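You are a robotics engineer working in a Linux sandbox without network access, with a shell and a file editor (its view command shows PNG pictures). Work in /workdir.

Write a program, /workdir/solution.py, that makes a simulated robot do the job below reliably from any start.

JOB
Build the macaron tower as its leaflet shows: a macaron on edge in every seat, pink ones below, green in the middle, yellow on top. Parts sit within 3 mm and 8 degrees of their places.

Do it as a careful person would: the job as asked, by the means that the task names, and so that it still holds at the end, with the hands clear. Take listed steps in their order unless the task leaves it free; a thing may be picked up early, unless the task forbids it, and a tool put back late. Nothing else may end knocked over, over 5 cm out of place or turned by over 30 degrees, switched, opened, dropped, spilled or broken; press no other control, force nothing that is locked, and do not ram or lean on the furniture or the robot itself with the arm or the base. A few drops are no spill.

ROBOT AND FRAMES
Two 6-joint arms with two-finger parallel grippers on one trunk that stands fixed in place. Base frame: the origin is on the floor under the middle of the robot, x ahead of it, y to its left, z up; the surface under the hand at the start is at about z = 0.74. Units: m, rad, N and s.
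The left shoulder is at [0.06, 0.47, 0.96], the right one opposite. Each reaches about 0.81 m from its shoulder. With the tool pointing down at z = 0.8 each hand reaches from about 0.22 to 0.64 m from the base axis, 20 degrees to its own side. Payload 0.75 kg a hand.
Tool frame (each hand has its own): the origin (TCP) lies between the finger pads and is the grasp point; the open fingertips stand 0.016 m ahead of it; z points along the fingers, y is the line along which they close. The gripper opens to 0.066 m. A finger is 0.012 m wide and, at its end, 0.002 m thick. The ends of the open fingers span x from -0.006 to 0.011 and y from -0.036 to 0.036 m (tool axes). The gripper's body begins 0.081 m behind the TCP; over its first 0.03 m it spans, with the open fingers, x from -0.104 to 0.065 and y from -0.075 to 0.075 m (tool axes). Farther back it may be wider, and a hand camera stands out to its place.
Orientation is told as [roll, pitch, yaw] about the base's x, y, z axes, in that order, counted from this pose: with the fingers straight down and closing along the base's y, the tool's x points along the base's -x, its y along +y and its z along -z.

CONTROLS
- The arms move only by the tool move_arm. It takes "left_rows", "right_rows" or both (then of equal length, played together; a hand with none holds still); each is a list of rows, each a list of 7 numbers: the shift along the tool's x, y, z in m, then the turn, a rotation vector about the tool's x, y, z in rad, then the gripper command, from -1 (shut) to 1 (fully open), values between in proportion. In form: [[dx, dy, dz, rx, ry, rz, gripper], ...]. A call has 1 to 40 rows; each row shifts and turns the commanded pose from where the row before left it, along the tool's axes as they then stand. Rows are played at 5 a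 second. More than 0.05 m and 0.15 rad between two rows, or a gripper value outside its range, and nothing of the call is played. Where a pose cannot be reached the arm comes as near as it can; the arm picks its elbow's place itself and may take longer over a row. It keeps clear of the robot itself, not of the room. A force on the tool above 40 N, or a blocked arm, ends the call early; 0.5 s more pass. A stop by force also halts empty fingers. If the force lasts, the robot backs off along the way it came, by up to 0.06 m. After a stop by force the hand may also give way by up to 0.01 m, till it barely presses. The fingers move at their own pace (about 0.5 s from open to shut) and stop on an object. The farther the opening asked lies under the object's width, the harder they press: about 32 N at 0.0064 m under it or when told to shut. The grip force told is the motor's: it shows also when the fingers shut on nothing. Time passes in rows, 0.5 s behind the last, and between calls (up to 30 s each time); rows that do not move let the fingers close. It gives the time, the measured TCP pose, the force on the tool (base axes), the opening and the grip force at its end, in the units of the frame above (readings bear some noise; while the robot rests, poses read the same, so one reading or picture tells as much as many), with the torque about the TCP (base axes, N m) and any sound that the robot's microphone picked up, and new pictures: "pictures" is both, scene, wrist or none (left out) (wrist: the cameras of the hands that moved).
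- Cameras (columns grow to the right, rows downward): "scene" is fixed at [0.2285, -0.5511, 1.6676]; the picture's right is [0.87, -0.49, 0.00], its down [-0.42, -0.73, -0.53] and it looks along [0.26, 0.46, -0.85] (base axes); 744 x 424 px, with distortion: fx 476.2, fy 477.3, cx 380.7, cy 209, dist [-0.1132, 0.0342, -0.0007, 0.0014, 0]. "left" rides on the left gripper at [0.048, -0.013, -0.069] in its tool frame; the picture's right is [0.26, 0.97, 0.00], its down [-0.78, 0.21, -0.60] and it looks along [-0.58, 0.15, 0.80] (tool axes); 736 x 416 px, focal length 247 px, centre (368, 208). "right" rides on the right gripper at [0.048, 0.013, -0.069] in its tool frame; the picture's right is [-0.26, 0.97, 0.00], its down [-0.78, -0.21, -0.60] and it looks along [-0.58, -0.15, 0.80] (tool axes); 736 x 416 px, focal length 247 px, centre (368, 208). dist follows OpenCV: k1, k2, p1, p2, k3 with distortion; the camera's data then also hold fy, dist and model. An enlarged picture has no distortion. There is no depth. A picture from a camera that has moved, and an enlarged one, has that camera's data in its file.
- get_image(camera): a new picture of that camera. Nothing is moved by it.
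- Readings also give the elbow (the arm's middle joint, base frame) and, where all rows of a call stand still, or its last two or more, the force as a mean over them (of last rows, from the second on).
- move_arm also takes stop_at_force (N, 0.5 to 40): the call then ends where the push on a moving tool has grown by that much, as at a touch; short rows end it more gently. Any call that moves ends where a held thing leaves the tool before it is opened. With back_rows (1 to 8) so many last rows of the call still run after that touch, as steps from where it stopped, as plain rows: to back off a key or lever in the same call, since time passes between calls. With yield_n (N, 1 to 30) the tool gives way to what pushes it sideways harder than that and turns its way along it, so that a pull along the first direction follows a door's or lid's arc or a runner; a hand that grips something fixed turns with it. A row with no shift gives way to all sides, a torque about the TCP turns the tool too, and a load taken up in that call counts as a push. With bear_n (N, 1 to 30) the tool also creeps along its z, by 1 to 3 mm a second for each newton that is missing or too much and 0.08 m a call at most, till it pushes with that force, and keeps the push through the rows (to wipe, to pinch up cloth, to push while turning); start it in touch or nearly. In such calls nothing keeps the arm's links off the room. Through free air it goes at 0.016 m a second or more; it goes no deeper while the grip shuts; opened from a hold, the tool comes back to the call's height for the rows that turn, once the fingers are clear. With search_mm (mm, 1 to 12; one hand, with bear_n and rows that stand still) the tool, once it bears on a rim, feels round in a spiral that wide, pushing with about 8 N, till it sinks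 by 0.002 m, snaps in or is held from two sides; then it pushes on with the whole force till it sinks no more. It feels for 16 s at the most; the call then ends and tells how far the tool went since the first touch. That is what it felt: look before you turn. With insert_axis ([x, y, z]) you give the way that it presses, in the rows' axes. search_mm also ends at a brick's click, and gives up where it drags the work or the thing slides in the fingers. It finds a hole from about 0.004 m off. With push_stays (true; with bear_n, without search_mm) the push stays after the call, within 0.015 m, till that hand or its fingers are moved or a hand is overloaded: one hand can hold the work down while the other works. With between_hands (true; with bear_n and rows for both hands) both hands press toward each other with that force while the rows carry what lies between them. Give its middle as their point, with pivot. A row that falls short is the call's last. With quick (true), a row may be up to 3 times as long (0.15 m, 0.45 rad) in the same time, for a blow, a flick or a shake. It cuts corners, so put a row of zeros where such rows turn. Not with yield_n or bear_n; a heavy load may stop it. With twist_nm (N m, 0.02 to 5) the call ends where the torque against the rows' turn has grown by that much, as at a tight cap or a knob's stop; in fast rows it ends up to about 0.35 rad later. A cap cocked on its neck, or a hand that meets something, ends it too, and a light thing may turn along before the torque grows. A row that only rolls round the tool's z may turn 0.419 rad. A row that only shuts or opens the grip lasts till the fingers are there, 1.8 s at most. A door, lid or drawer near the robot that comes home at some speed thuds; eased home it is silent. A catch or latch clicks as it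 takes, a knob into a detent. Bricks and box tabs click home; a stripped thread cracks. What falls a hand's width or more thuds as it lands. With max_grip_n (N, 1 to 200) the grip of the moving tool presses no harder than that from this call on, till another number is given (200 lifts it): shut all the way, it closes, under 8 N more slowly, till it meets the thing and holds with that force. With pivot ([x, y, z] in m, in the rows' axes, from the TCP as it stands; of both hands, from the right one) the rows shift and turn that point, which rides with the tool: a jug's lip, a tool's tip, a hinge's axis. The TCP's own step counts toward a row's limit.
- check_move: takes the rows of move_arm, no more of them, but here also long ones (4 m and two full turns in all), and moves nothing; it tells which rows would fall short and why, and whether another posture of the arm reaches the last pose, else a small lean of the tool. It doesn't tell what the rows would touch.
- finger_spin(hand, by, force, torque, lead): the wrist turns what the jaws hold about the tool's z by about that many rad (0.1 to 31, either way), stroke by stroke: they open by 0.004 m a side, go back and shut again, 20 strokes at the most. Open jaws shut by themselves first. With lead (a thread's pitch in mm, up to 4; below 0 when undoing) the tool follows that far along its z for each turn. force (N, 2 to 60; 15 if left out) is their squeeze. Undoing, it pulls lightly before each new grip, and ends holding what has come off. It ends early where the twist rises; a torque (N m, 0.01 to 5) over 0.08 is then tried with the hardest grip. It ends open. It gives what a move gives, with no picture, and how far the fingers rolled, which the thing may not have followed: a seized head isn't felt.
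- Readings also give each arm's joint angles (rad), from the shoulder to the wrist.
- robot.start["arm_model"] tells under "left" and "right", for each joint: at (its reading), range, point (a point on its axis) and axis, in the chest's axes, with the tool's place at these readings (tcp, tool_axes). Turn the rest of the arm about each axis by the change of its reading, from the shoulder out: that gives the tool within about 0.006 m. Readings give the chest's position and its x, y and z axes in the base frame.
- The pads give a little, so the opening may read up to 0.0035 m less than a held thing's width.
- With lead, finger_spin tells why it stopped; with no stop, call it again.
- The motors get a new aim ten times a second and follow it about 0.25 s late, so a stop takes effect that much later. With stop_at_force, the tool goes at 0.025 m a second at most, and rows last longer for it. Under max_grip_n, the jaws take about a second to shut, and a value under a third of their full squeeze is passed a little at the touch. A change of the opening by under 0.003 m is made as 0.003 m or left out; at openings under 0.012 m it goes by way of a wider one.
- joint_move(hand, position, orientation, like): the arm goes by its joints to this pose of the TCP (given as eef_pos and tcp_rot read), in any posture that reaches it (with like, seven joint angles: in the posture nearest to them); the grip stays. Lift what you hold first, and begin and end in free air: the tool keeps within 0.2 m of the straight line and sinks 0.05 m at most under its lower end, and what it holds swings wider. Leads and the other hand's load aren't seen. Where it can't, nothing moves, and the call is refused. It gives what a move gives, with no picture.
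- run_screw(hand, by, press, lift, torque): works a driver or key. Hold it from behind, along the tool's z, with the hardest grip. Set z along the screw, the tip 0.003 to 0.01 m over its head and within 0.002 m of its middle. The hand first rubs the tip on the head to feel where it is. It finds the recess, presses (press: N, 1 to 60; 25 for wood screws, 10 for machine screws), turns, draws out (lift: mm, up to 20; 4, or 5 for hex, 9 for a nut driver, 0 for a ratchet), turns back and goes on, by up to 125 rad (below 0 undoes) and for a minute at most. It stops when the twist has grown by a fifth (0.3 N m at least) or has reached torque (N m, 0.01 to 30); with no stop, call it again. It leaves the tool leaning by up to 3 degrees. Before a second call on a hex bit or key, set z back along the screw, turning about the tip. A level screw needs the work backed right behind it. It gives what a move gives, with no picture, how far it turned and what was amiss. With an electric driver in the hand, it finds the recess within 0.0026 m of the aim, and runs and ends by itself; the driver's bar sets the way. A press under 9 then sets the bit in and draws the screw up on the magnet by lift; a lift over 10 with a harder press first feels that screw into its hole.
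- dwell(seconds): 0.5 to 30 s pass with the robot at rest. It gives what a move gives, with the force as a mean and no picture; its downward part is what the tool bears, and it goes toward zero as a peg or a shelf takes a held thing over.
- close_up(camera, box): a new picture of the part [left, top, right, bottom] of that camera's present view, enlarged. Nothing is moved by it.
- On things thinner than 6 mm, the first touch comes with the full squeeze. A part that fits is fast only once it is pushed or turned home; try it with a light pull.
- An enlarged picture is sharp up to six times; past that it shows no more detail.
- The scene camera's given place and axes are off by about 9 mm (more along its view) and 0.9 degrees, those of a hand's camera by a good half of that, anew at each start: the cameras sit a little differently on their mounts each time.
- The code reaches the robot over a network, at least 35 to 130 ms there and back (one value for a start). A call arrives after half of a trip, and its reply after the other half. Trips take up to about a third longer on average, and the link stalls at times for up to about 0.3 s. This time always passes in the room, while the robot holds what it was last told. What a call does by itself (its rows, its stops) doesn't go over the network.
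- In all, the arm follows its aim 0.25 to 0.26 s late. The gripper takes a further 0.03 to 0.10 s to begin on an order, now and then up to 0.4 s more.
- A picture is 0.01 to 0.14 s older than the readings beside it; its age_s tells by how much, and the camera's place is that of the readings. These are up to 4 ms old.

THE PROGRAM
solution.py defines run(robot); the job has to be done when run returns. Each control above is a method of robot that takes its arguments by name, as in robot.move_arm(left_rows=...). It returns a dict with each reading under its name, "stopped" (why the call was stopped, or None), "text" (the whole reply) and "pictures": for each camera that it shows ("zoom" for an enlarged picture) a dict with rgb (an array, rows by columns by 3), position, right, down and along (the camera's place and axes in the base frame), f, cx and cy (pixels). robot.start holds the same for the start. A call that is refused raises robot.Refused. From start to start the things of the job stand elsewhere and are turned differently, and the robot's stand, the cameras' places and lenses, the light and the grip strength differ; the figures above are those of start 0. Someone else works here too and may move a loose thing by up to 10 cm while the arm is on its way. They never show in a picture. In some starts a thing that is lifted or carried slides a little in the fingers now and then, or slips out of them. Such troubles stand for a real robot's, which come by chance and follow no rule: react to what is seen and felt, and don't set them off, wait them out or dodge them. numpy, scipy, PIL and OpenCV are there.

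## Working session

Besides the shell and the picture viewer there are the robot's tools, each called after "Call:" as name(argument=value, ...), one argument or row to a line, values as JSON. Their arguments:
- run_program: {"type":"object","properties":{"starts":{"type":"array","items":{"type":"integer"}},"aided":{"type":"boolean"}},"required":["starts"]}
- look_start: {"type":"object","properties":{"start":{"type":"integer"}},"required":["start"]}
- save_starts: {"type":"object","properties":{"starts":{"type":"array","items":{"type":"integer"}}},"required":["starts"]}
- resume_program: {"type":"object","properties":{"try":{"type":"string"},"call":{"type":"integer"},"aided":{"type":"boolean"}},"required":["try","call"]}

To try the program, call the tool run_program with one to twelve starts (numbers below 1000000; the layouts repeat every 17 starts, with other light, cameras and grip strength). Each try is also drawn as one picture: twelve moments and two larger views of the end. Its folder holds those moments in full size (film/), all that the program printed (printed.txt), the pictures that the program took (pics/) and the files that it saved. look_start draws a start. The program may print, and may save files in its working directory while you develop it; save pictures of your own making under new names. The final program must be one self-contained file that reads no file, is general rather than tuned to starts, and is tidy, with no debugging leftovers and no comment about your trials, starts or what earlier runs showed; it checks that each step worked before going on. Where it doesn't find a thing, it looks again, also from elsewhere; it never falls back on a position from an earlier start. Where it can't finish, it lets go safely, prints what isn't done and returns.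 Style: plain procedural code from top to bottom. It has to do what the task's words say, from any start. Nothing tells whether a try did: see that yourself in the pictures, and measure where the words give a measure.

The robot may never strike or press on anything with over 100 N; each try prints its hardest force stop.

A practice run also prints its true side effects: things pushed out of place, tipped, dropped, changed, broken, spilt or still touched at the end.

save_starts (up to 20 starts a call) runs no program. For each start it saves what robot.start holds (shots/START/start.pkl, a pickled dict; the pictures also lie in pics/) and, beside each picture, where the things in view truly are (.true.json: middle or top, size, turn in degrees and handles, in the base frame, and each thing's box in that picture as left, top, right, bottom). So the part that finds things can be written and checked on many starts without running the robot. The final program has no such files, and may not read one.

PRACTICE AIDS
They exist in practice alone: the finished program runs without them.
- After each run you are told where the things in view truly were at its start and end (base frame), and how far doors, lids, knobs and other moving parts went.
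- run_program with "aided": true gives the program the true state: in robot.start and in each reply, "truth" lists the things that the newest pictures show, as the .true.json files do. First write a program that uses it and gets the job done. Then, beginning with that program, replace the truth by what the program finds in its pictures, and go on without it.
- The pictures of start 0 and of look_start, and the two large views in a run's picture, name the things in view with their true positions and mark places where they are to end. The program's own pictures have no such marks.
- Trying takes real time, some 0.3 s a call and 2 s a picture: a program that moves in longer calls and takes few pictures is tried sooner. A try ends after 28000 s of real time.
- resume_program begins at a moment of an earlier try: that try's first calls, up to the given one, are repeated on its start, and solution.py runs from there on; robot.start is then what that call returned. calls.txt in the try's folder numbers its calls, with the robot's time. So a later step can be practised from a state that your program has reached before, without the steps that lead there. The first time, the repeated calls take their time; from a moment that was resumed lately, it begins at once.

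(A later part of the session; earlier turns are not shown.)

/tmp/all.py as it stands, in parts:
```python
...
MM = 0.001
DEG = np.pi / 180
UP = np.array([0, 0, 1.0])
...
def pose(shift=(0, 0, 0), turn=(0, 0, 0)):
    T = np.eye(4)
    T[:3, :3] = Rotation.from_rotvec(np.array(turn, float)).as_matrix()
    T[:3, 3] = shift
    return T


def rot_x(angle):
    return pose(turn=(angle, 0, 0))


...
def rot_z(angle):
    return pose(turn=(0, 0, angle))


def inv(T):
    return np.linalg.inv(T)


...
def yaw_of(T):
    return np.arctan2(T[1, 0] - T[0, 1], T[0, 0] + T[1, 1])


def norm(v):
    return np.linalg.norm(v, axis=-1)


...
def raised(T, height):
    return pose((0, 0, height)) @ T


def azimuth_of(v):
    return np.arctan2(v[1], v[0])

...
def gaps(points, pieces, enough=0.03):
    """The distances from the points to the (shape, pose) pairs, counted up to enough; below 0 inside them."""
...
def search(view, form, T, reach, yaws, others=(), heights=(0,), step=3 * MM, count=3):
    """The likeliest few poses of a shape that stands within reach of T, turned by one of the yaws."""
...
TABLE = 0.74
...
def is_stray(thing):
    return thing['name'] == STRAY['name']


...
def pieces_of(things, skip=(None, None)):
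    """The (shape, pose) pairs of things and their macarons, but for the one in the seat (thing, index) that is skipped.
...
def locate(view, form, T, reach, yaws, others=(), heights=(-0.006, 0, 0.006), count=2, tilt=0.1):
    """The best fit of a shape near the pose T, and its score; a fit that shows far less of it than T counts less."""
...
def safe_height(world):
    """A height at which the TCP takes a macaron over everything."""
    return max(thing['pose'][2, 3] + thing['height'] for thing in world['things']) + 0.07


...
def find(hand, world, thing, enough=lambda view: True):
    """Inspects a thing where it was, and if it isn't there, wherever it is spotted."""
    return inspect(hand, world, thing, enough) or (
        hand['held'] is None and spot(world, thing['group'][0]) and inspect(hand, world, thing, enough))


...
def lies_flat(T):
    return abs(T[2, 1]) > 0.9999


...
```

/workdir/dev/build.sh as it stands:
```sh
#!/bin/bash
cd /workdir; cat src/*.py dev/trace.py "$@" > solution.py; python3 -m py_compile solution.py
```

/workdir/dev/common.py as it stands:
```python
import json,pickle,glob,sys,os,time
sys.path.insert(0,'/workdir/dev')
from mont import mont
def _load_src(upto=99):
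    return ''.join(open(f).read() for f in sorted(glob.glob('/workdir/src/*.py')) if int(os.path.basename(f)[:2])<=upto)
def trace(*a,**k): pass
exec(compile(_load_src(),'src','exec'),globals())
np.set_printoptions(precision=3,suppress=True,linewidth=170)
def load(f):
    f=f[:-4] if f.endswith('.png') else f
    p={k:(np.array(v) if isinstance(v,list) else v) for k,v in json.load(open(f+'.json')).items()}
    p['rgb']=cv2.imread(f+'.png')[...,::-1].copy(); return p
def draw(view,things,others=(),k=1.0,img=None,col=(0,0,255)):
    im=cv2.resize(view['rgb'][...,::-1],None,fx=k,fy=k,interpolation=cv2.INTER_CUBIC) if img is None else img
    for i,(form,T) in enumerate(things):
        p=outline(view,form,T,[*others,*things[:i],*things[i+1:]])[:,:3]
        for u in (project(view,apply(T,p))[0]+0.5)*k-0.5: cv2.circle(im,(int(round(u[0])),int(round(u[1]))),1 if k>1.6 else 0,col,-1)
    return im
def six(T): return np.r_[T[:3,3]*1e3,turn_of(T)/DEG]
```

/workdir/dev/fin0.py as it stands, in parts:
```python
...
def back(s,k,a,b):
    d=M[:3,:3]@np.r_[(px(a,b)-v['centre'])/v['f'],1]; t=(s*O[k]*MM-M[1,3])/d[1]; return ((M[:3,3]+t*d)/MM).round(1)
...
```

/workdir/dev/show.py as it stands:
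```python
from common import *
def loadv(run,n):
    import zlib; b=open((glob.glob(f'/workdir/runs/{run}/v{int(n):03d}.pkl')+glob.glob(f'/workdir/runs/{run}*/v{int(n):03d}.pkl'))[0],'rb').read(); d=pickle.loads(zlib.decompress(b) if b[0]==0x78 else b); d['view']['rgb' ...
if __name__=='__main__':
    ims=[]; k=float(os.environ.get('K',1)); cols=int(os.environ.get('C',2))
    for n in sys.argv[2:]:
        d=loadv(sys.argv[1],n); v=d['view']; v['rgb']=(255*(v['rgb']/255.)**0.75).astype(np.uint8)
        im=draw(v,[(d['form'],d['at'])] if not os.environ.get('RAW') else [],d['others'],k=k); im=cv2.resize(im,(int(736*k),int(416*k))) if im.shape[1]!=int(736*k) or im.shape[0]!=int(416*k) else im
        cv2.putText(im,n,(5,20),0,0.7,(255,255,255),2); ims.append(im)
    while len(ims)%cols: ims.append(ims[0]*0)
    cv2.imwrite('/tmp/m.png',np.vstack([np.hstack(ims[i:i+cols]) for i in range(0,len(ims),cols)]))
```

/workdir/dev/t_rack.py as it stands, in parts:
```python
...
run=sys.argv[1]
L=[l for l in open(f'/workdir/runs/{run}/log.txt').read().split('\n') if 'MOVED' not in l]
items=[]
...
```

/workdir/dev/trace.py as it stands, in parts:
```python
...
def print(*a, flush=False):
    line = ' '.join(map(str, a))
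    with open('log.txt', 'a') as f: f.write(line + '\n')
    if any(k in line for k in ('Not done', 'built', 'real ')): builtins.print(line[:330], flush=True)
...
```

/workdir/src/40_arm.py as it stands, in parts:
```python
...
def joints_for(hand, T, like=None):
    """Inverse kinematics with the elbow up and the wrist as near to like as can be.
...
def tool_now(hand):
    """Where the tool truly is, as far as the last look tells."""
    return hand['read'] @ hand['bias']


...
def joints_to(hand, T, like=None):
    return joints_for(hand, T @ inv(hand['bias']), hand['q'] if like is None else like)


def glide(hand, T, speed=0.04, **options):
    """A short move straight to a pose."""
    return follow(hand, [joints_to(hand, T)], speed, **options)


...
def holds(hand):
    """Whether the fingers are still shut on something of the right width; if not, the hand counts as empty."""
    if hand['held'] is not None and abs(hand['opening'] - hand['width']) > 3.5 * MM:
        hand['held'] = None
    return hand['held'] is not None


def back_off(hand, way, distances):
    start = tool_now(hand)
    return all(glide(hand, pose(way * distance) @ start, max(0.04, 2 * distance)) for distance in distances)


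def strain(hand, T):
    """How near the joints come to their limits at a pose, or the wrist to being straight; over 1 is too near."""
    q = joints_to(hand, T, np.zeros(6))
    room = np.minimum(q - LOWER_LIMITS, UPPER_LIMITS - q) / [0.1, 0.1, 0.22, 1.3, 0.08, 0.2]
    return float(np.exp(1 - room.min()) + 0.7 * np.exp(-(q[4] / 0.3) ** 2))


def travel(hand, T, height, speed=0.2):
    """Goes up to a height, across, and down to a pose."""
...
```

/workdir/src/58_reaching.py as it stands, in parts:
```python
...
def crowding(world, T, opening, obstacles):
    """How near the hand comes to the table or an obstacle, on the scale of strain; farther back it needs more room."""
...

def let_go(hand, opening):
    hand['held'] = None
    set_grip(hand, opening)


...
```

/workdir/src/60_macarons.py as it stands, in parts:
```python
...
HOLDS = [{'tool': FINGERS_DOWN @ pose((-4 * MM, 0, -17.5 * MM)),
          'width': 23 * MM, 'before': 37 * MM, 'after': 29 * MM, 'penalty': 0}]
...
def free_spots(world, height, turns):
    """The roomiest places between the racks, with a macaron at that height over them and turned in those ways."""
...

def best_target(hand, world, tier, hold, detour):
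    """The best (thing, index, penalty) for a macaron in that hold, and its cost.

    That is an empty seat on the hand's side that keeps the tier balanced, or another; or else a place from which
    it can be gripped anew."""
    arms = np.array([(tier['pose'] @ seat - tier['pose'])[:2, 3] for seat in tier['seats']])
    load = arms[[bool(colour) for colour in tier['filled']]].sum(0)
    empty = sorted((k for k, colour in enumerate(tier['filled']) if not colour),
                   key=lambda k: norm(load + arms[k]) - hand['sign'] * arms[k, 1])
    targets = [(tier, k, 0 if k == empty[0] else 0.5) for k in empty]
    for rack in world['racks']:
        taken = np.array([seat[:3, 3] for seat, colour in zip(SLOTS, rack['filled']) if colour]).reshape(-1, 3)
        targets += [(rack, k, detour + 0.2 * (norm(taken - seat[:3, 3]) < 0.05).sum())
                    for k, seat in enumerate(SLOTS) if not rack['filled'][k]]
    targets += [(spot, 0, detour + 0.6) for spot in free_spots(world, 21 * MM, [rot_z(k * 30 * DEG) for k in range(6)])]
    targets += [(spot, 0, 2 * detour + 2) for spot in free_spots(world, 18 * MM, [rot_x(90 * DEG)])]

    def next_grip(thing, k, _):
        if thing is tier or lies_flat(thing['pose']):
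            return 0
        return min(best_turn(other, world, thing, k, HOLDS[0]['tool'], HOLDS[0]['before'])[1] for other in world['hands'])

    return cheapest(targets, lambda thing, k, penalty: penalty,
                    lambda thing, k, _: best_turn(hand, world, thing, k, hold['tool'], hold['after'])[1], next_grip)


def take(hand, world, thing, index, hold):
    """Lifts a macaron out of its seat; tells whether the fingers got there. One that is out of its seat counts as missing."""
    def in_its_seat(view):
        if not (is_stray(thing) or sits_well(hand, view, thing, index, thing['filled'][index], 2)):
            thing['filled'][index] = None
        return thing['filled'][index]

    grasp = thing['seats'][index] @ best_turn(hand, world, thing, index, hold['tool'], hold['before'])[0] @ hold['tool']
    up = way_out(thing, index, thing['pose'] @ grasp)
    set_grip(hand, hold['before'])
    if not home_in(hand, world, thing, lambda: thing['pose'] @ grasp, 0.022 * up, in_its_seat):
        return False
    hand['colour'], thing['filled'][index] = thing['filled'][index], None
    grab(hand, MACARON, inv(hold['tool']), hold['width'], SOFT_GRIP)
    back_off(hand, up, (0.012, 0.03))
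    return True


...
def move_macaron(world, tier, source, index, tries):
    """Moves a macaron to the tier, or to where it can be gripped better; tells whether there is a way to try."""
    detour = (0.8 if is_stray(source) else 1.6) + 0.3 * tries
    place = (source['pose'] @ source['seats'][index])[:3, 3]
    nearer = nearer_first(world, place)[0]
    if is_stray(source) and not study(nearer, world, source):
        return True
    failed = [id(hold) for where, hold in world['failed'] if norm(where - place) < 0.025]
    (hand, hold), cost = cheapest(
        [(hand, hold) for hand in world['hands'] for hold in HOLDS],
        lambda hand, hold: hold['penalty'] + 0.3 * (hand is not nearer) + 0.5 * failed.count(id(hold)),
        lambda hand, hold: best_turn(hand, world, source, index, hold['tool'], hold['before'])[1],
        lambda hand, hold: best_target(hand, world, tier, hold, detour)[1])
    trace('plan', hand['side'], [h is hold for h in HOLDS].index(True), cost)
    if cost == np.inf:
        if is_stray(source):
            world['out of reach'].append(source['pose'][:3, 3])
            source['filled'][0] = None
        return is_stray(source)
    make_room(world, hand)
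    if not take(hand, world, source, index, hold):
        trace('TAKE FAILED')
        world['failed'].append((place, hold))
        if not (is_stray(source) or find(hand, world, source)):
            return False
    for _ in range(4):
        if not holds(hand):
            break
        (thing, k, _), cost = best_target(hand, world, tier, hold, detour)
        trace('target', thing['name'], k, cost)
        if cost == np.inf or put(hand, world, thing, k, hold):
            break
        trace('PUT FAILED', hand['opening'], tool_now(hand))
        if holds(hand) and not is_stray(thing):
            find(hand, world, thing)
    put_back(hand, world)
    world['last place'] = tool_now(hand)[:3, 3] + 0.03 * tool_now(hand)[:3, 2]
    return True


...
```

```bash
cd /workdir; for s in 21 22 23 24; do echo "=== $s"; grep -E "MODE [eN]| plan [a-z]* [1-9]| target [sr]|STRAY\?|FAILED|BLOCKED|BADLY|left the tool|force|\?\?" runs/036_start$s/log.txt | sed -E 's/.*(\?\?[^'"'"']*).*/          \1/' | awk '!/STRAY\?/ || $(NF-2)>0.45' | cut -c1-125 | uniq | head -60; done
```

```text
=== 21
 235  331s plan left 9 7.916 
 251  360s target stray macaron 0 6.411 
          ?? [0.548, 0.075, 0.751] -101.0 tilt 180
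 270  386s STRAY? [0.55  0.077 0.752] [ 0. -0.  1.] [0.03 0.  ] 0.7525 0.7525 v078
 270  386s MODE edge 
          ?? [0.548, 0.075, 0.751] -101.0 tilt 180
 273  386s plan left 3 4.545 
 293  426s target stray macaron 0 3.246 
          ?? [0.547, 0.028, 0.751] 71.0 tilt 180
 316  458s STRAY? [0.549 0.028 0.752] [ 0. -0.  1.] [0.03 0.  ] 0.7135 0.7135 v088
 316  458s MODE edge 
          ?? [0.547, 0.028, 0.751] 71.0 tilt 180
 319  458s plan left 3 4.837 
 339  496s target stray macaron 0 3.546 
          ?? [0.547, 0.06, 0.761] 180.0 tilt 90
 362  527s STRAY? [0.549 0.061 0.761] [-0.012  1.     0.022] [ 0.03 -0.  ] 0.7653 0.2256 v098
 362  527s MODE None 
          ?? [0.547, 0.06, 0.761] 180.0 tilt 90
 463  648s plan left 9 9.102 
 485  692s STRAY? [0.471 0.312 0.765] [ 0.176  0.983 -0.053] [-0.001  0.004] 0.7858 0.2848 v132
 488  692s plan left 9 9.69 
 513  736s STRAY? [0.469 0.313 0.766] [0.124 0.983 0.136] [-0.001  0.005] 0.6556 0.3038 v140
 516  736s plan left 9 10.28 
 541  781s STRAY? [0.467 0.313 0.766] [ 0.153  0.987 -0.055] [-0.001  0.005] 0.7927 0.3336 v148
 544  781s plan left 9 10.88 
 569  827s STRAY? [0.466 0.313 0.767] [0.107 0.985 0.136] [-0.001  0.005] 0.6451 0.286 v156
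=== 22
 243  362s plan left 3 8.126 
 261  397s target stray macaron 0 5.944 
          ?? [0.36, 0.275, 0.751] 49.0 tilt 180
 285  425s STRAY? [0.355 0.273 0.754] [-0. -0.  1.] [0.03  0.003] 0.7822 0.7822 v080
 285  425s MODE edge 
          ?? [0.36, 0.275, 0.751] 49.0 tilt 180
 288  425s plan left 3 5.547 
 308  474s target stray macaron 0 2.709 
          ?? [0.308, 0.287, 0.761] -124.0 tilt 90
 331  506s STRAY? [0.302 0.286 0.763] [-0.855  0.518  0.027] [0.03  0.002] 0.6813 0.1807 v090
 331  506s MODE None 
          ?? [0.308, 0.287, 0.761] -124.0 tilt 90
 549  818s plan left 9 7.668 
 563  850s target stray macaron 0 6.217 
          ?? [0.31, 0.354, 0.751] 98.0 tilt 0
 586  882s STRAY? [0.304 0.351 0.754] [-0. -0.  1.] [0.03  0.002] 0.7879 0.7879 v167
 586  882s MODE edge 
          ?? [0.31, 0.354, 0.751] 98.0 tilt 0
 589  882s plan left 3 4.341 
 613  937s target stray macaron 0 2.84 
          ?? [0.285, 0.401, 0.751] 156.0 tilt 0
 634  966s STRAY? [0.278 0.396 0.754] [-0. -0.  1.] [0.03  0.002] 0.808 0.808 v177
 634  966s MODE edge 
          ?? [0.285, 0.401, 0.751] 156.0 tilt 0
 637  966s plan left 3 5.037 
 661 1018s target stray macaron 0 3.141 
          ?? [0.285, 0.398, 0.751] -118.0 tilt 0
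 684 1049s STRAY? [0.278 0.394 0.754] [-0.  0.  1.] [0.03  0.002] 0.8045 0.8045 v187
 684 1049s MODE edge 
          ?? [0.285, 0.398, 0.751] -118.0 tilt 0
 687 1049s plan left 3 5.345 
 709 1098s target stray macaron 0 3.441 
          ?? [0.285, 0.401, 0.751] -75.0 tilt 0
 732 1130s STRAY? [0.278 0.397 0.754] [-0. -0.  1.] [0.03  0.003] 0.8154 0.8154 v197
 732 1130s MODE None 
          ?? [0.285, 0.401, 0.751] -75.0 tilt 0
 735 1130s plan left 10 2.142 
=== 23
 245  377s plan left 9 7.909 
 263  413s target stray macaron 0 6.363 
          ?? [0.306, 0.237, 0.751] -135.0 tilt 180
 286  443s STRAY? [0.3   0.228 0.752] [ 0. -0.  1.] [0.03 0.  ] 0.7421 0.7421 v082
 286  443s MODE edge 
          ?? [0.306, 0.237, 0.751] -135.0 tilt 180
 289  443s plan left 3 4.873 
 305  484s target stray macaron 0 3.008 
          ?? [0.268, 0.184, 0.751] 65.0 tilt 180
 328  517s STRAY? [0.265 0.173 0.753] [0. 0. 1.] [0.03  0.002] 0.6918 0.6918 v092
 328  517s MODE edge 
          ?? [0.268, 0.184, 0.751] 65.0 tilt 180
 331  517s plan left 3 5.08 
 355  568s target stray macaron 0 3.309 
          ?? [0.284, 0.208, 0.751] -68.0 tilt 180
 378  602s STRAY? [0.281 0.198 0.753] [ 0. -0.  1.] [0.03  0.001] 0.7565 0.7565 v103
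 378  602s MODE edge 
          ?? [0.284, 0.208, 0.751] -68.0 tilt 180
 381  602s plan left 3 5.385 
 409  654s target stray macaron 0 3.609 
          ?? [0.273, 0.19, 0.751] 159.0 tilt 180
 430  686s STRAY? [0.269 0.179 0.753] [ 0. -0.  1.] [0.03  0.001] 0.7204 0.7204 v114
 430  686s MODE None 
          ?? [0.273, 0.19, 0.751] 159.0 tilt 180
 433  686s plan left 3 2.624 
 664 1047s plan left 9 8.169 
 685 1082s target stray macaron 0 6.366 
          ?? [0.3, 0.254, 0.751] -124.0 tilt 180
 708 1114s STRAY? [0.294 0.245 0.753] [ 0. -0.  1.] [0.03  0.002] 0.7621 0.7621 v198
 708 1114s MODE edge 
          ?? [0.3, 0.254, 0.751] -124.0 tilt 180
 711 1114s plan left 10 2.409 
=== 24
 244  342s plan left 9 7.924 
 262  375s target stray macaron 0 6.379 
          ?? [0.293, 0.18, 0.751] -134.0 tilt 180
 285  403s STRAY? [0.289 0.184 0.751] [-0. -0.  1.] [ 0.03 -0.  ] 0.751 0.751 v079
 285  403s MODE edge 
          ?? [0.293, 0.18, 0.751] -134.0 tilt 180
 288  403s plan left 3 4.255 
 316  461s target rack 7 2.959 
 336  491s plan left 3 9.601 
 353  514s target stray macaron 0 7.343 
          ?? [0.547, -0.024, 0.751] -36.0 tilt 180
 389  557s STRAY? [ 0.549 -0.027  0.751] [0. 0. 1.] [ 0.03  -0.001] 0.7274 0.7274 v104
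 389  557s MODE edge 
          ?? [0.547, -0.024, 0.751] -36.0 tilt 180
 392  557s plan right 3 5.04 
 420  604s target stray macaron 0 3.514 
          ?? [0.489, -0.153, 0.761] -147.0 tilt 90
 443  636s STRAY? [ 0.489 -0.155  0.76 ] [-0.538  0.842  0.03 ] [ 0.03  -0.001] 0.744 0.2227 v115
 443  636s MODE None 
          ?? [0.489, -0.153, 0.761] -147.0 tilt 90
 611  840s BLOCKED [-2.6 -2.0 -3.2 | 0.6 -0.8 -0.1] 
 689  949s plan left 9 8.176 
 703  979s target stray macaron 0 6.375 
          ?? [0.294, 0.182, 0.751] -122.0 tilt 180
 729 1011s STRAY? [0.289 0.187 0.753] [ 0. -0.  1.] [0.03  0.002] 0.7377 0.7377 v199
 729 1011s MODE edge 
          ?? [0.294, 0.182, 0.751] -122.0 tilt 180
 732 1011s plan left 3 2.612 
```

```bash
cd /workdir/dev; cat > t_edge.py <<'E'
from show import *
import re
for run in sys.argv[1:]:
    L=open(f'/workdir/runs/{run}/log.txt').read().split('\n')
    for i,l in enumerate(L):
        if 'target stray' in l and 'inf' not in l:
            j=next(k for k in range(i,len(L)) if '=====' in L[k])
            helds=[x for x in L[i:j] if ' held ' in x]
            if not helds: continue
            d=loadv(run,helds[-1].split()[-1][1:]); P=d['at']
            ms=[t for t in d['truth'] or [] if t['name']=='macaron']
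            m=min(ms,key=lambda t:norm(np.array(t['centre'])-P[:3,3])) if ms else None
            after=next((x for x in L[j:] if 'STRAY?' in x),'')
            if abs(P[2,1])<0.5: print(run[4:],helds[-1].split()[-1],'believed',P[:3,3],P[:3,1],'true',m and (m['centre'],m['yaw'],m['tilt']),'| after',re.sub(' +',' ',after[18:62]),'looks',sum(' look ' in x for x in L[i:j]))
E
python3 t_edge.py 036_start{18,21,22,23,24}
```

```text
start18 v163 believed [0.299 0.18  0.783] [0.498 0.867 0.002] true ([0.302, 0.18, 0.788], 150.0, 87) | after [0.276 0.118 0.753] [0. 0. 1.] [0.03 0.002] looks 0
start18 v174 believed [0.301 0.18  0.785] [ 0.496  0.868 -0.005] true ([0.304, 0.18, 0.789], -33.0, 86) | after [0.267 0.132 0.755] [-0. 0. 1.] [0.03 0.0 looks 0
start18 v185 believed [0.301 0.18  0.785] [ 0.497  0.868 -0.   ] true ([0.303, 0.18, 0.79], 136.0, 87) | after [0.272 0.13 0.753] [-0. 0. 1.] [0.03 0.0 looks 0
start18 v195 believed [0.299 0.18  0.785] [ 0.499  0.867 -0.002] true ([0.302, 0.18, 0.789], 153.0, 86) | after [0.278 0.131 0.752] [-0. 0. 1.] [0.03 0.0 looks 0
start18 v205 believed [0.3   0.179 0.786] [ 0.5    0.866 -0.005] true ([0.302, 0.179, 0.79], -30.0, 86) | after [0.285 0.141 0.754] [-0. -0. 1.] [0.03 0.0 looks 0
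start18 v215 believed [0.3   0.18  0.785] [ 0.499  0.867 -0.004] true ([0.303, 0.18, 0.789], 142.0, 86) | after [0.274 0.136 0.755] [-0. 0. 1.] [0.03 0.0 looks 0
start18 v225 believed [0.3   0.179 0.785] [0.502 0.865 0.   ] true ([0.303, 0.179, 0.789], 154.0, 87) | after [0.279 0.142 0.754] [ 0. -0. 1.] [0.03 0.0 looks 0
start18 v235 believed [0.299 0.18  0.785] [ 0.499  0.867 -0.001] true ([0.301, 0.18, 0.789], -30.0, 87) | after [0.262 0.137 0.755] [-0. 0. 1.] [0.03 0.0 looks 0Traceback (most recent call last):
  File "/workdir/dev/t_edge.py", line 7, in <module>
    j=next(k for k in range(i,len(L)) if '=====' in L[k])
StopIteration
```

```bash
cd /workdir/dev; sed -i "s/if '=====' in L\[k\])/if '=====' in L[k] or k==len(L)-1)/" t_edge.py; python3 t_edge.py 036_start{21,22,23,24} | cut -c1-175
```

```text
start21 v084 believed [0.55  0.062 0.786] [ 0.001  1.    -0.004] true ([0.549, 0.061, 0.786], -9.0, 88) | after [0.549 0.028 0.752] [ 0. -0. 1.] [0.03 0.  looks 0
start21 v094 believed [0.55  0.063 0.785] [-0.  1.  0.] true ([0.549, 0.062, 0.785], 177.0, 88) | after [0.549 0.061 0.761] [-0.012 1. 0.022] [ looks 0
start22 v086 believed [0.299 0.279 0.785] [ 0.866 -0.5   -0.004] true ([0.304, 0.282, 0.785], -124.0, 90) | after [0.302 0.286 0.763] [-0.855 0.518 0.027] [ looks 0
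start22 v174 believed [0.299 0.353 0.785] [ 0.505 -0.863  0.   ] true ([0.309, 0.353, 0.789], -152.0, 91) | after [0.278 0.396 0.754] [-0. -0. 1.] [0.03 0.0 looks 0
start22 v184 believed [0.3   0.353 0.785] [ 0.506 -0.862 -0.003] true ([0.309, 0.353, 0.789], -154.0, 91) | after [0.278 0.394 0.754] [-0. 0. 1.] [0.03 0.0 looks 0
start22 v194 believed [0.299 0.353 0.784] [ 0.503 -0.864 -0.002] true ([0.308, 0.354, 0.788], 36.0, 92) | after [0.278 0.397 0.754] [-0. -0. 1.] [0.03 0.0 looks 0
start23 v088 believed [0.3   0.239 0.784] [0.496 0.868 0.004] true ([0.302, 0.236, 0.792], -108.0, 85) | after [0.265 0.173 0.753] [0. 0. 1.] [0.03 0.002] looks 0
start23 v099 believed [0.299 0.239 0.785] [0.498 0.867 0.001] true ([0.301, 0.236, 0.793], -30.0, 85) | after [0.281 0.198 0.753] [ 0. -0. 1.] [0.03 0.0 looks 0
start23 v110 believed [0.3   0.237 0.785] [0.499 0.866 0.002] true ([0.301, 0.235, 0.793], 146.0, 85) | after [0.269 0.179 0.753] [ 0. -0. 1.] [0.03 0.0 looks 0
start24 v111 believed [ 0.501 -0.149  0.784] [ 0.5   -0.866  0.01 ] true ([0.496, -0.148, 0.779], -149.0, 93) | after [ 0.489 -0.155 0.76 ] [-0.538 0.842 0.03  looks 0
```

```bash
cd /workdir; awk '$1>=88 && $1<=135' runs/036_start17/log.txt | cut -c1-330; echo; awk '$1>=85 && $1<=140' runs/036_start18/log.txt | cut -c1-200;  echo; awk '$1>=463 && $1<=485' runs/036_start21/log.txt | cut -c1-200
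```

```text
  88  156s look base [-0.1 -0.1 -0.2 | 0.0 -0.1 0.0] 0.6671 v022
  88  156s seated base 1 [0.7 -0.3 0.9 | -1.7 -0.0 -0.8] 0.6 1 0.7553 v023
  88  156s ===== pink 8 8 0 
  88  156s MODE flat 
  91  156s plan left 9 8.911 
  94  169s look rack [0.6 58.3 -9.8 | 0.3 1.5 -0.2] 0.6249 v024
  94  169s TAKE FAILED 
  97  179s look rack [-7.0 -52.5 1.2 | 2.0 0.6 0.1] 0.6512 v025
  97  179s ===== pink 8 8 1 
  97  179s MODE flat 
 100  179s plan left 9 10.09 
 103  194s look rack [-1.9 56.5 -6.5 | 0.8 1.8 -0.5] 0.645 v026
 103  194s TAKE FAILED 
 104  199s !!! None ["left hand out of reach, approached as far as the arm can: row 6 (row 6: the arm can't take that pose from this posture; short by 0.024 m and 0.087 rad)"] 
 106  201s look rack [-10.0 -10.5 -5.0 | -1.2 0.3 1.1] 0.7829 v027
 106  201s ===== pink 8 8 2 
 106  201s MODE flat 
 109  201s plan left 9 10.19 
 114  213s look rack [3.3 -43.6 -7.6 | 0.5 2.0 -1.3] 0.577 v028
 114  213s TAKE FAILED 
 117  224s look rack [-6.5 2.8 1.5 | 2.0 0.9 0.6] 0.7257 v029
 117  224s ===== pink 8 8 3 
 117  224s MODE flat 
 120  224s plan left 9 11.8 
 123  236s look rack [-2.2 56.8 -6.6 | 1.1 1.8 -0.4] 0.6539 v030
 123  236s TAKE FAILED 
 126  247s look rack [-4.5 -47.1 1.1 | 2.0 0.6 0.6] 0.6688 v031
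 126  247s ===== pink 8 8 4 
 126  247s MODE flat 
 129  247s plan left 9 12.89 
 132  261s look rack [-2.4 56.9 -6.5 | 0.7 1.9 -0.7] 0.6926 v032
 132  261s TAKE FAILED 
 135  271s look rack [-4.5 -47.5 1.0 | 2.1 0.6 0.6] 0.6637 v033
 135  271s ===== pink 8 8 5 
 135  271s MODE flat 

  85  148s look base [0.7 0.5 0.1 | 0.1 -0.2 0.0] 0.6911 v023
  85  148s seated base 2 [0.5 -0.8 1.4 | -1.9 -0.0 0.7] 1 1 0.7619 v024
  85  148s ===== pink 8 8 0 
  85  148s MODE flat 
  88  148s plan left 9 8.997 
  91  161s look rack [-10.4 -6.2 11.2 | -2.0 0.4 -1.4] 0.7846 v025
  91  161s miss [-15.1 6.5 -131.9 | -1.5 1.8 1.3] 
  93  164s look rack [3.9 0.8 1.6 | -0.8 -0.5 0.3] 0.7535 v026
  93  164s miss [-2.8 -7.4 -4.4 | 1.4 1.1 -0.6] 
  99  171s lined [-0.3 -0.6 1.0 | 0.1 -0.2 -0.1] 
 100  171s look rack [0.3 0.0 -0.3 | 0.0 -0.0 -0.1] 0.714 v027
 100  171s miss [-0.7 -0.8 0.8 | 0.1 -0.2 -0.2] 
 102  174s end [-0.9 -1.6 0.5 | 0.1 -0.1 -0.1] 
 103  180s grip 0.0476 
 106  184s ===== pink 8 7 1 
 106  184s LOST [0.444 0.2   0.784] 
 110  187s !!! None ["left hand out of reach, approached as far as the arm can: row 11 (row 11: the arm can't take that pose from this posture; short by 0.018 m and 0.122 rad)"] 
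 112  189s look middle tier [20.1 -16.9 12.0 | 0.8 2.9 6.2] 0.4947 v028
 112  189s look base [25.3 -8.9 -1.8 | -0.3 0.5 2.3] 0.2314 v029
 112  189s look rack [24.7 -21.6 13.3 | 0.0 -0.0 0.0] 0.0841 v030
 112  189s patches v031
 116  196s look rack [21.6 0.3 7.4 | 0.1 -2.3 1.1] 0.7003 v032
 116  196s patches v033
 117  196s STRAY? [0.466 0.218 0.76 ] [-0.248  0.967 -0.064] [-0.003 -0.001] 0.7444 0.3244 v034
 117  196s seated rack 2 [0.3 -0.3 -1.8 | -0.1 -0.0 0.1] 0.8 1 0.7922 v035
 117  196s ===== pink 8 8 1 
 117  196s MODE flat 
 120  196s plan left 9 9.64 
 123  209s look rack [-16.8 -7.3 10.9 | -1.9 0.3 -1.8] 0.7669 v036
 123  209s miss [-6.7 13.7 -129.5 | -1.6 2.6 -0.2] 
 125  212s look rack [4.6 1.4 1.6 | -0.8 -0.4 0.5] 0.7414 v037
 125  212s miss [-5.6 -7.1 -4.3 | 1.3 0.6 0.2] 
 131  219s lined [-0.6 -0.9 -0.5 | -0.2 -0.0 0.2] 
 132  219s look rack [0.4 0.0 0.4 | -0.4 0.1 -0.1] 0.7152 v038
 132  219s miss [-1.1 -1.5 -0.3 | -0.1 0.4 0.4] 
 134  222s end [-1.6 -0.9 -0.3 | 0.2 -0.2 0.1] 
 135  228s grip 0.0469 
 138  232s ===== pink 8 7 2 
 138  232s LOST [0.447 0.201 0.786] 

 463  648s plan left 9 9.102 
 467  664s look rack [5.0 13.3 0.6 | 0.7 -0.1 -0.1] 0.707 v126
 467  664s miss [-19.1 -2.1 -123.4 | 0.9 -0.4 -1.0] 
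 469  669s look rack [-2.3 1.0 -1.6 | -0.1 0.4 -0.1] 0.6532 v127
 469  669s miss [-4.7 2.4 -5.7 | -0.1 0.1 1.1] 
 471  672s lined [-0.7 -0.5 -0.5 | -0.1 -0.0 -0.1] 
 472  672s look rack [0.1 -0.2 -0.3 | 0.0 -0.0 0.1] 0.5972 v128
 472  672s miss [-0.7 -0.6 -0.8 | -0.0 -0.0 -0.0] 
 474  674s end [-1.8 0.6 -1.0 | -0.0 -0.0 0.2] 
 475  680s grip 0.0468 
 478  685s ===== pink 2 1 1 
 478  685s LOST [0.482 0.297 0.783] 
 484  692s look middle tier [2.5 -4.8 2.6 | 0.2 -0.5 -0.2] 0.768 v129
 484  692s look rack [-4.5 0.3 2.0 | 0.9 0.6 0.4] 0.8201 v130
 484  692s patches v131
 485  692s STRAY? [0.471 0.312 0.765] [ 0.176  0.983 -0.053] [-0.001  0.004] 0.7858 0.2848 v132
 485  692s seated rack 8 [0.4 0.1 -1.7 | -3.0 -0.0 -0.6] 0.6 1 0.7848 v133
 485  692s ===== pink 2 2 1 
 485  692s MODE flat 
```

```bash
cd /workdir/dev; python3 show.py 036_start17 24 25 26 27; python3 - <<'E'
from show import *
for n in (24,25,26,27):
    d=loadv('036_start17',n); print(n,d['at'][:3,3],yaw_of(d['at'])/DEG,[(t['centre'],t['yaw']) for t in d['truth'] if t['name']=='macaron rack'], d['view']['pose'][:3,3], d['view']['pose'][:3,2])
E
```

```text
24 [0.478 0.223 0.73 ] 29.763352437177574 [] [0.281 0.302 0.898] [ 0.675 -0.737 -0.042]
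25 [0.502 0.175 0.741] 29.819724899506063 [] [0.402 0.259 1.01 ] [ 0.562 -0.15  -0.814]
26 [0.477 0.218 0.733] 29.334114467062022 [] [0.286 0.303 0.896] [ 0.683 -0.729 -0.048]
27 [0.479 0.205 0.735] 30.421784711348945 [] [0.295 0.271 0.959] [ 0.637 -0.77  -0.032]
```

View /tmp/m.png

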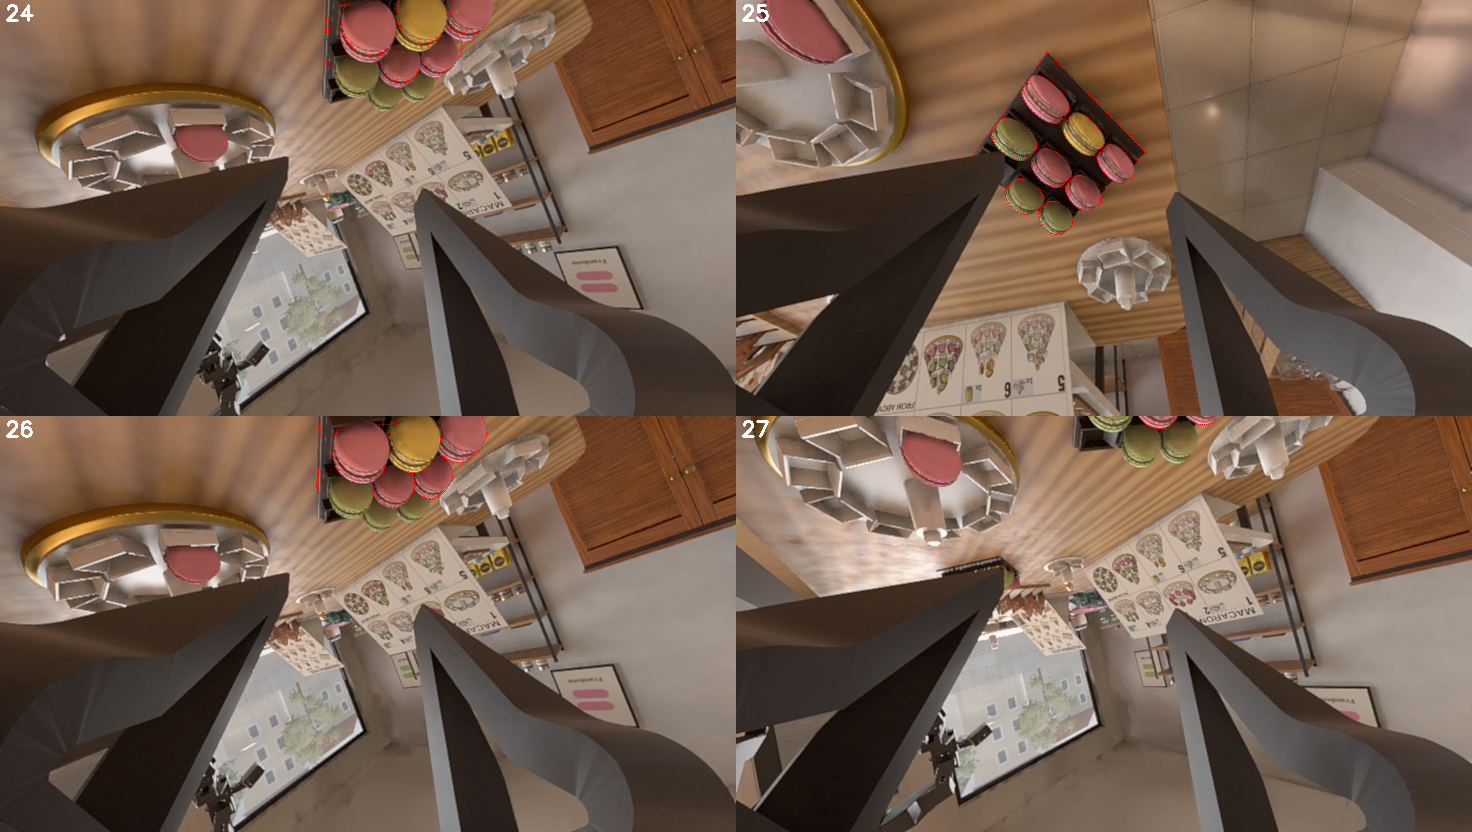

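```bash
cd /workdir/dev; cat > t_first.py <<'E'
from show import *
import re
def parse(l):
    m=re.search(r'\[([^|]*)\|([^\]]*)\] (\S+) v(\d+)',l); a=np.array(m[1].split(),float)*MM; b=np.array(m[2].split(),float)*DEG
    return pose(a,b),float(m[3]),int(m[4])
for run in sys.argv[1:]:
    L=open(f'/workdir/runs/{run}/log.txt').read().split('\n')
    for p,l in zip(L,L[1:]):
        if ' look ' in l and re.search(' (plan|target|column) ',p):
            D,score,n=parse(l); d=loadv(run,n); known=d['at']@inv(D); v=d['view']; out=[]
            for heights in ((-0.006,0,0.006),np.arange(-4,5)*0.006):
                T,s=locate(v,d['form'],known,0.018,np.array([-5,0,5])*DEG,d['others'],heights)
                out.append((T,s))
            ray=(known-v['pose'])[:3,3]; el=np.arcsin(-ray[2]/norm(ray))/DEG
            diff=norm((out[0][0]-out[1][0])[:3,3])/MM
            print(run,n,l.split()[3],'elev %.0f'%el,'logged %.2f'%score,'old %.2f new %.2f'%(out[0][1],out[1][1]),'diff %.1f'%diff,six(inv(known)@out[1][0]).round(0),'<<<' if diff>3 else '',flush=True)
E
(timeout 570 python3 t_first.py 036_start{17,18,19,20} > /tmp/a.txt &  timeout 570 python3 t_first.py 036_start{21,22,23,24} > /tmp/b.txt; wait); cat /tmp/a.txt /tmp/b.txt | wc -l; cat /tmp/a.txt /tmp/b.txt | grep '<<<'; cat /tmp/a.txt /tmp/b.txt | awk '$11<0.62'
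```

```text
168
036_start17 24 rack elev 31 logged 0.62 old 0.62 new 0.60 diff 5.6 [  0.   7. -10.   0.   2.  -0.] <<<
036_start17 28 rack elev 31 logged 0.58 old 0.49 new 0.48 diff 5.5 [ 8.  5. -9.  3.  1.  1.] <<<
036_start17 30 rack elev 31 logged 0.65 old 0.63 new 0.61 diff 5.1 [  0.   9. -10.   0.   1.   0.] <<<
036_start17 32 rack elev 31 logged 0.69 old 0.65 new 0.62 diff 6.0 [  0.   9. -10.   0.   1.  -0.] <<<
036_start17 40 rack elev 32 logged 0.68 old 0.60 new 0.62 diff 5.3 [  2.   4. -11.   3.   0.   2.] <<<
036_start17 46 rack elev 31 logged 0.66 old 0.61 new 0.63 diff 5.4 [-2.  5. -8.  1.  2. -0.] <<<
036_start22 95 base elev 74 logged 0.71 old 0.49 new 0.56 diff 7.1 [-23.  -9.   8.  -3.   1.  -1.] <<<
036_start17 24 rack elev 31 logged 0.62 old 0.62 new 0.60 diff 5.6 [  0.   7. -10.   0.   2.  -0.] <<<
036_start17 26 rack elev 31 logged 0.65 old 0.61 new 0.61 diff 0.0 [  2.   4. -11.   3.   1.   1.] 
036_start17 28 rack elev 31 logged 0.58 old 0.49 new 0.48 diff 5.5 [ 8.  5. -9.  3.  1.  1.] <<<
036_start17 30 rack elev 31 logged 0.65 old 0.63 new 0.61 diff 5.1 [  0.   9. -10.   0.   1.   0.] <<<
036_start20 38 base elev 70 logged 0.62 old 0.62 new 0.61 diff 0.0 [ 6.  9.  1.  1. -1. -3.] 
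036_start20 68 rack elev 44 logged 0.62 old 0.61 new 0.61 diff 0.0 [ 8.  1.  1.  0. -1.  1.] 
036_start20 84 base elev 60 logged 0.60 old 0.60 new 0.60 diff 0.0 [-17. -12.   4.  -1.   1.  -0.] 
036_start20 121 base elev 75 logged 0.60 old 0.60 new 0.60 diff 0.0 [ 4.  7.  1.  1. -1. -3.] 
036_start22 95 base elev 74 logged 0.71 old 0.49 new 0.56 diff 7.1 [-23.  -9.   8.  -3.   1.  -1.] <<<
```

```bash
cd /workdir; python3 - <<'E'
p='src/40_arm.py'; s=open(p).read()
s=s.replace("""    q = joints_to(hand, T, np.zeros(6))
    room =""","""    q = joints_for(hand, T)
    room =""")
open(p,'w').write(s)
p='src/58_reaching.py'; s=open(p).read()
s=s.replace('''def let_go(hand, opening):''','''def touch_down(hand):
    """Lowers what the hand holds in short steps, till the table holds it back."""
    start = tool_now(hand)
    for depth in np.arange(2, 17, 2) * MM:
        glide(hand, raised(start, -depth), learn=False)
        trace('touch', depth, (tool_now(hand) - start)[:3, 3], hand['reply'][hand['side'] + '_force'], hand['opening'])
        if tool_now(hand)[2, 3] > start[2, 3] - depth + 2 * MM:
            return


def let_go(hand, opening):''')
open(p,'w').write(s)
p='src/60_macarons.py'; s=open(p).read()
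s=s.replace("free_spots(world, 21 * MM,","free_spots(world, 22 * MM,").replace("free_spots(world, 18 * MM,","free_spots(world, 14 * MM,")
s=s.replace('''def best_target(''','''def place_of(thing, index):
    return (thing['pose'] @ thing['seats'][index])[:3, 3]


def failures(world, place, hold):
    """A cost that grows each time that a hold comes to nothing at a place."""
    return 0.5 * sum(tried is hold and norm(where - place) < 0.025 for where, tried in world['failed'])


def best_target(''')
s=s.replace("return cheapest(targets, lambda thing, k, penalty: penalty,","return cheapest(targets, lambda thing, k, penalty: penalty + failures(world, place_of(thing, k), hold),")
s=s.replace('''        return False
    let_go(hand, hold['after'])''','''        return False
    if is_stray(thing):
        touch_down(hand)
    let_go(hand, hold['after'])''')
s=s.replace('''    place = (source['pose'] @ source['seats'][index])[:3, 3]
    nearer''','''    place = place_of(source, index)
    nearer''')
s=s.replace('''    failed = [id(hold) for where, hold in world['failed'] if norm(where - place) < 0.025]
''','')
s=s.replace("0.5 * failed.count(id(hold))","failures(world, place, hold)")
s=s.replace('''    if not take(hand, world, source, index, hold):
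        trace('TAKE FAILED')
        world['failed'].append((place, hold))
        if not (is_stray(source) or find(hand, world, source)):
            return False
''','''    arrived = take(hand, world, source, index, hold)
    if not holds(hand):
        trace('TAKE FAILED', arrived)
        world['failed'].append((place, hold))
    if not (arrived or is_stray(source) or find(hand, world, source)):
        return False
''')
s=s.replace('''        trace('target', thing['name'], k, cost)
        if cost == np.inf or put(hand, world, thing, k, hold):
            break
        trace('PUT FAILED', hand['opening'], tool_now(hand))
''','''        trace('target', thing['name'], k, cost, place_of(thing, k), lies_flat(thing['pose']))
        place = place_of(thing, k)
        if cost == np.inf or put(hand, world, thing, k, hold):
            break
        trace('PUT FAILED', hand['opening'], tool_now(hand))
        world['failed'].append((place, hold))
''')
open(p,'w').write(s)
E
sed -n '/^def best_target/,/^def recount/p' src/60_macarons.py
cat > dev/stress3.py <<'E'
# ---- development only: drops macarons on the table, and sends the flat ones by way of an on-edge spot
_MODE = {'mode': None, 'moves': 0, 'dice': None, 'drop': False}
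_cheapest = cheapest
def cheapest(options, *costs):
    if _MODE['mode'] and options and len(options[0]) == 3 and isinstance(options[0][0], dict) and 'seats' in options[0][0]:
        options = [(t, k, p + (0 if is_stray(t) and not lies_flat(t['pose']) else 6)) for t, k, p in options]
    return _cheapest(options, *costs)
_move_macaron = move_macaron
def move_macaron(world, tier, source, index, tries):
    _MODE['moves'] += 1
    if _MODE['dice'] is None: _MODE['dice'] = np.random.default_rng(int(abs(world['hands'][0]['mount'].sum()) * 1e7))
    if _MODE['moves'] > 13 and not is_stray(source): return False
    _MODE['mode'] = is_stray(source) and lies_flat(source['pose']) and tries < 4
    _MODE['drop'] = not is_stray(source) and tries == 0
    trace('MODE', _MODE['mode'], post=world)
    return _move_macaron(world, tier, source, index, tries)
_put = put
def put(hand, world, thing, index, hold):
    if _MODE['drop'] and hold is HOLDS[0]:
        d = _MODE['dice']
        for _ in range(300):
            p = d.uniform([0.29, -0.3, TABLE + 0.034], [0.58, 0.3, TABLE + 0.04])
            T = pose(p) @ rot_z(azimuth_of(p - hand['shoulder']) + d.uniform(-1.5, 1.5)) @ rot_x(d.choice([-0.45, 0.45])) @ HOLDS[0]['tool']
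            if gaps(p[None] - [0, 0, 0.02], pieces_of(world['things']), 0.09)[0] > 0.045 and strain(hand, T) < 0.7 and crowding(world, T, 0.04, pieces_of(world['things'])) < 0.05:
                travel(hand, raised(T, 0.04), safe_height(world)); glide(hand, T); let_go(hand, 0.045); back_off(hand, UP, (0.04,))
                trace('DROP', p); return True
    return _put(hand, world, thing, index, hold)
E
dev/build.sh dev/stress3.py; rm -f runs/036_*/v*.pkl
```

```text
def best_target(hand, world, tier, hold, detour):
    """The best (thing, index, penalty) for a macaron in that hold, and its cost.

    That is an empty seat on the hand's side that keeps the tier balanced, or another; or else a place from which
    it can be gripped anew."""
    arms = np.array([(tier['pose'] @ seat - tier['pose'])[:2, 3] for seat in tier['seats']])
    load = arms[[bool(colour) for colour in tier['filled']]].sum(0)
    empty = sorted((k for k, colour in enumerate(tier['filled']) if not colour),
                   key=lambda k: norm(load + arms[k]) - hand['sign'] * arms[k, 1])
    targets = [(tier, k, 0 if k == empty[0] else 0.5) for k in empty]
    for rack in world['racks']:
        taken = np.array([seat[:3, 3] for seat, colour in zip(SLOTS, rack['filled']) if colour]).reshape(-1, 3)
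        targets += [(rack, k, detour + 0.2 * (norm(taken - seat[:3, 3]) < 0.05).sum())
                    for k, seat in enumerate(SLOTS) if not rack['filled'][k]]
    targets += [(spot, 0, detour + 0.6) for spot in free_spots(world, 22 * MM, [rot_z(k * 30 * DEG) for k in range(6)])]
    targets += [(spot, 0, 2 * detour + 2) for spot in free_spots(world, 14 * MM, [rot_x(90 * DEG)])]

    def next_grip(thing, k, _):
        if thing is tier or lies_flat(thing['pose']):
            return 0
        return min(best_turn(other, world, thing, k, HOLDS[0]['tool'], HOLDS[0]['before'])[1] for other in world['hands'])

    return cheapest(targets, lambda thing, k, penalty: penalty + failures(world, place_of(thing, k), hold),
                    lambda thing, k, _: best_turn(hand, world, thing, k, hold['tool'], hold['after'])[1], next_grip)


def take(hand, world, thing, index, hold):
    """Lifts a macaron out of its seat; tells whether the fingers got there. One that is out of its seat counts as missing."""
    def in_its_seat(view):
        if not (is_stray(thing) or sits_well(hand, view, thing, index, thing['filled'][index], 2)):
            thing['filled'][index] = None
        return thing['filled'][index]

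    grasp = thing['seats'][index] @ best_turn(hand, world, thing, index, hold['tool'], hold['before'])[0] @ hold['tool']
    up = way_out(thing, index, thing['pose'] @ grasp)
    set_grip(hand, hold['before'])
    if not home_in(hand, world, thing, lambda: thing['pose'] @ grasp, 0.022 * up, in_its_seat):
        return False
    hand['colour'], thing['filled'][index] = thing['filled'][index], None
    grab(hand, MACARON, inv(hold['tool']), hold['width'], SOFT_GRIP)
    back_off(hand, up, (0.012, 0.03))
    return True


def put(hand, world, thing, index, hold):
    """Sets the held macaron into a seat, and notes it there if it sits well; tells whether it was let go."""
    turn = best_turn(hand, world, thing, index, hold['tool'], hold['after'])[0]
    place = thing['seats'][index] @ turn
    up = way_out(thing, index, thing['pose'] @ place @ hold['tool'])

    def goal():
        deeper = (inv(hold['tool']) - hand['held'])[2, 3]
        return pose(up * np.clip(deeper, 3 * MM, 6 * MM)) @ thing['pose'] @ place @ inv(hand['held'])

    if not home_in(hand, world, thing, goal, 0.021 * up):
        return False
    if is_stray(thing):
        touch_down(hand)
    let_go(hand, hold['after'])
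    back_off(hand, up, (0.012, 0.035))
    if not is_stray(thing):
        thing['filled'][index] = hand['colour']
        view = measure(hand, snapshot(hand), thing)
        if not (view and sits_well(hand, view, thing, index, hand['colour'])):
            trace('BADLY SEATED', thing['name'], index)
            thing['filled'][index] = None
    return True


def move_macaron(world, tier, source, index, tries):
    """Moves a macaron to the tier, or to where it can be gripped better; tells whether there is a way to try."""
    detour = (0.8 if is_stray(source) else 1.6) + 0.3 * tries
    place = place_of(source, index)
    nearer = nearer_first(world, place)[0]
    if is_stray(source) and not study(nearer, world, source):
        return True
    (hand, hold), cost = cheapest(
        [(hand, hold) for hand in world['hands'] for hold in HOLDS],
        lambda hand, hold: hold['penalty'] + 0.3 * (hand is not nearer) + failures(world, place, hold),
        lambda hand, hold: best_turn(hand, world, source, index, hold['tool'], hold['before'])[1],
        lambda hand, hold: best_target(hand, world, tier, hold, detour)[1])
    trace('plan', hand['side'], [h is hold for h in HOLDS].index(True), cost)
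    if cost == np.inf:
        if is_stray(source):
            world['out of reach'].append(source['pose'][:3, 3])
            source['filled'][0] = None
        return is_stray(source)
    make_room(world, hand)
    arrived = take(hand, world, source, index, hold)
    if not holds(hand):
        trace('TAKE FAILED', arrived)
        world['failed'].append((place, hold))
    if not (arrived or is_stray(source) or find(hand, world, source)):
        return False
    for _ in range(4):
        if not holds(hand):
            break
        (thing, k, _), cost = best_target(hand, world, tier, hold, detour)
        trace('target', thing['name'], k, cost, place_of(thing, k), lies_flat(thing['pose']))
        place = place_of(thing, k)
        if cost == np.inf or put(hand, world, thing, k, hold):
            break
        trace('PUT FAILED', hand['opening'], tool_now(hand))
        world['failed'].append((place, hold))
        if holds(hand) and not is_stray(thing):
            find(hand, world, thing)
    put_back(hand, world)
    world['last place'] = tool_now(hand)[:3, 3] + 0.03 * tool_now(hand)[:3, 2]
    return True


def recount(world, tier):
```

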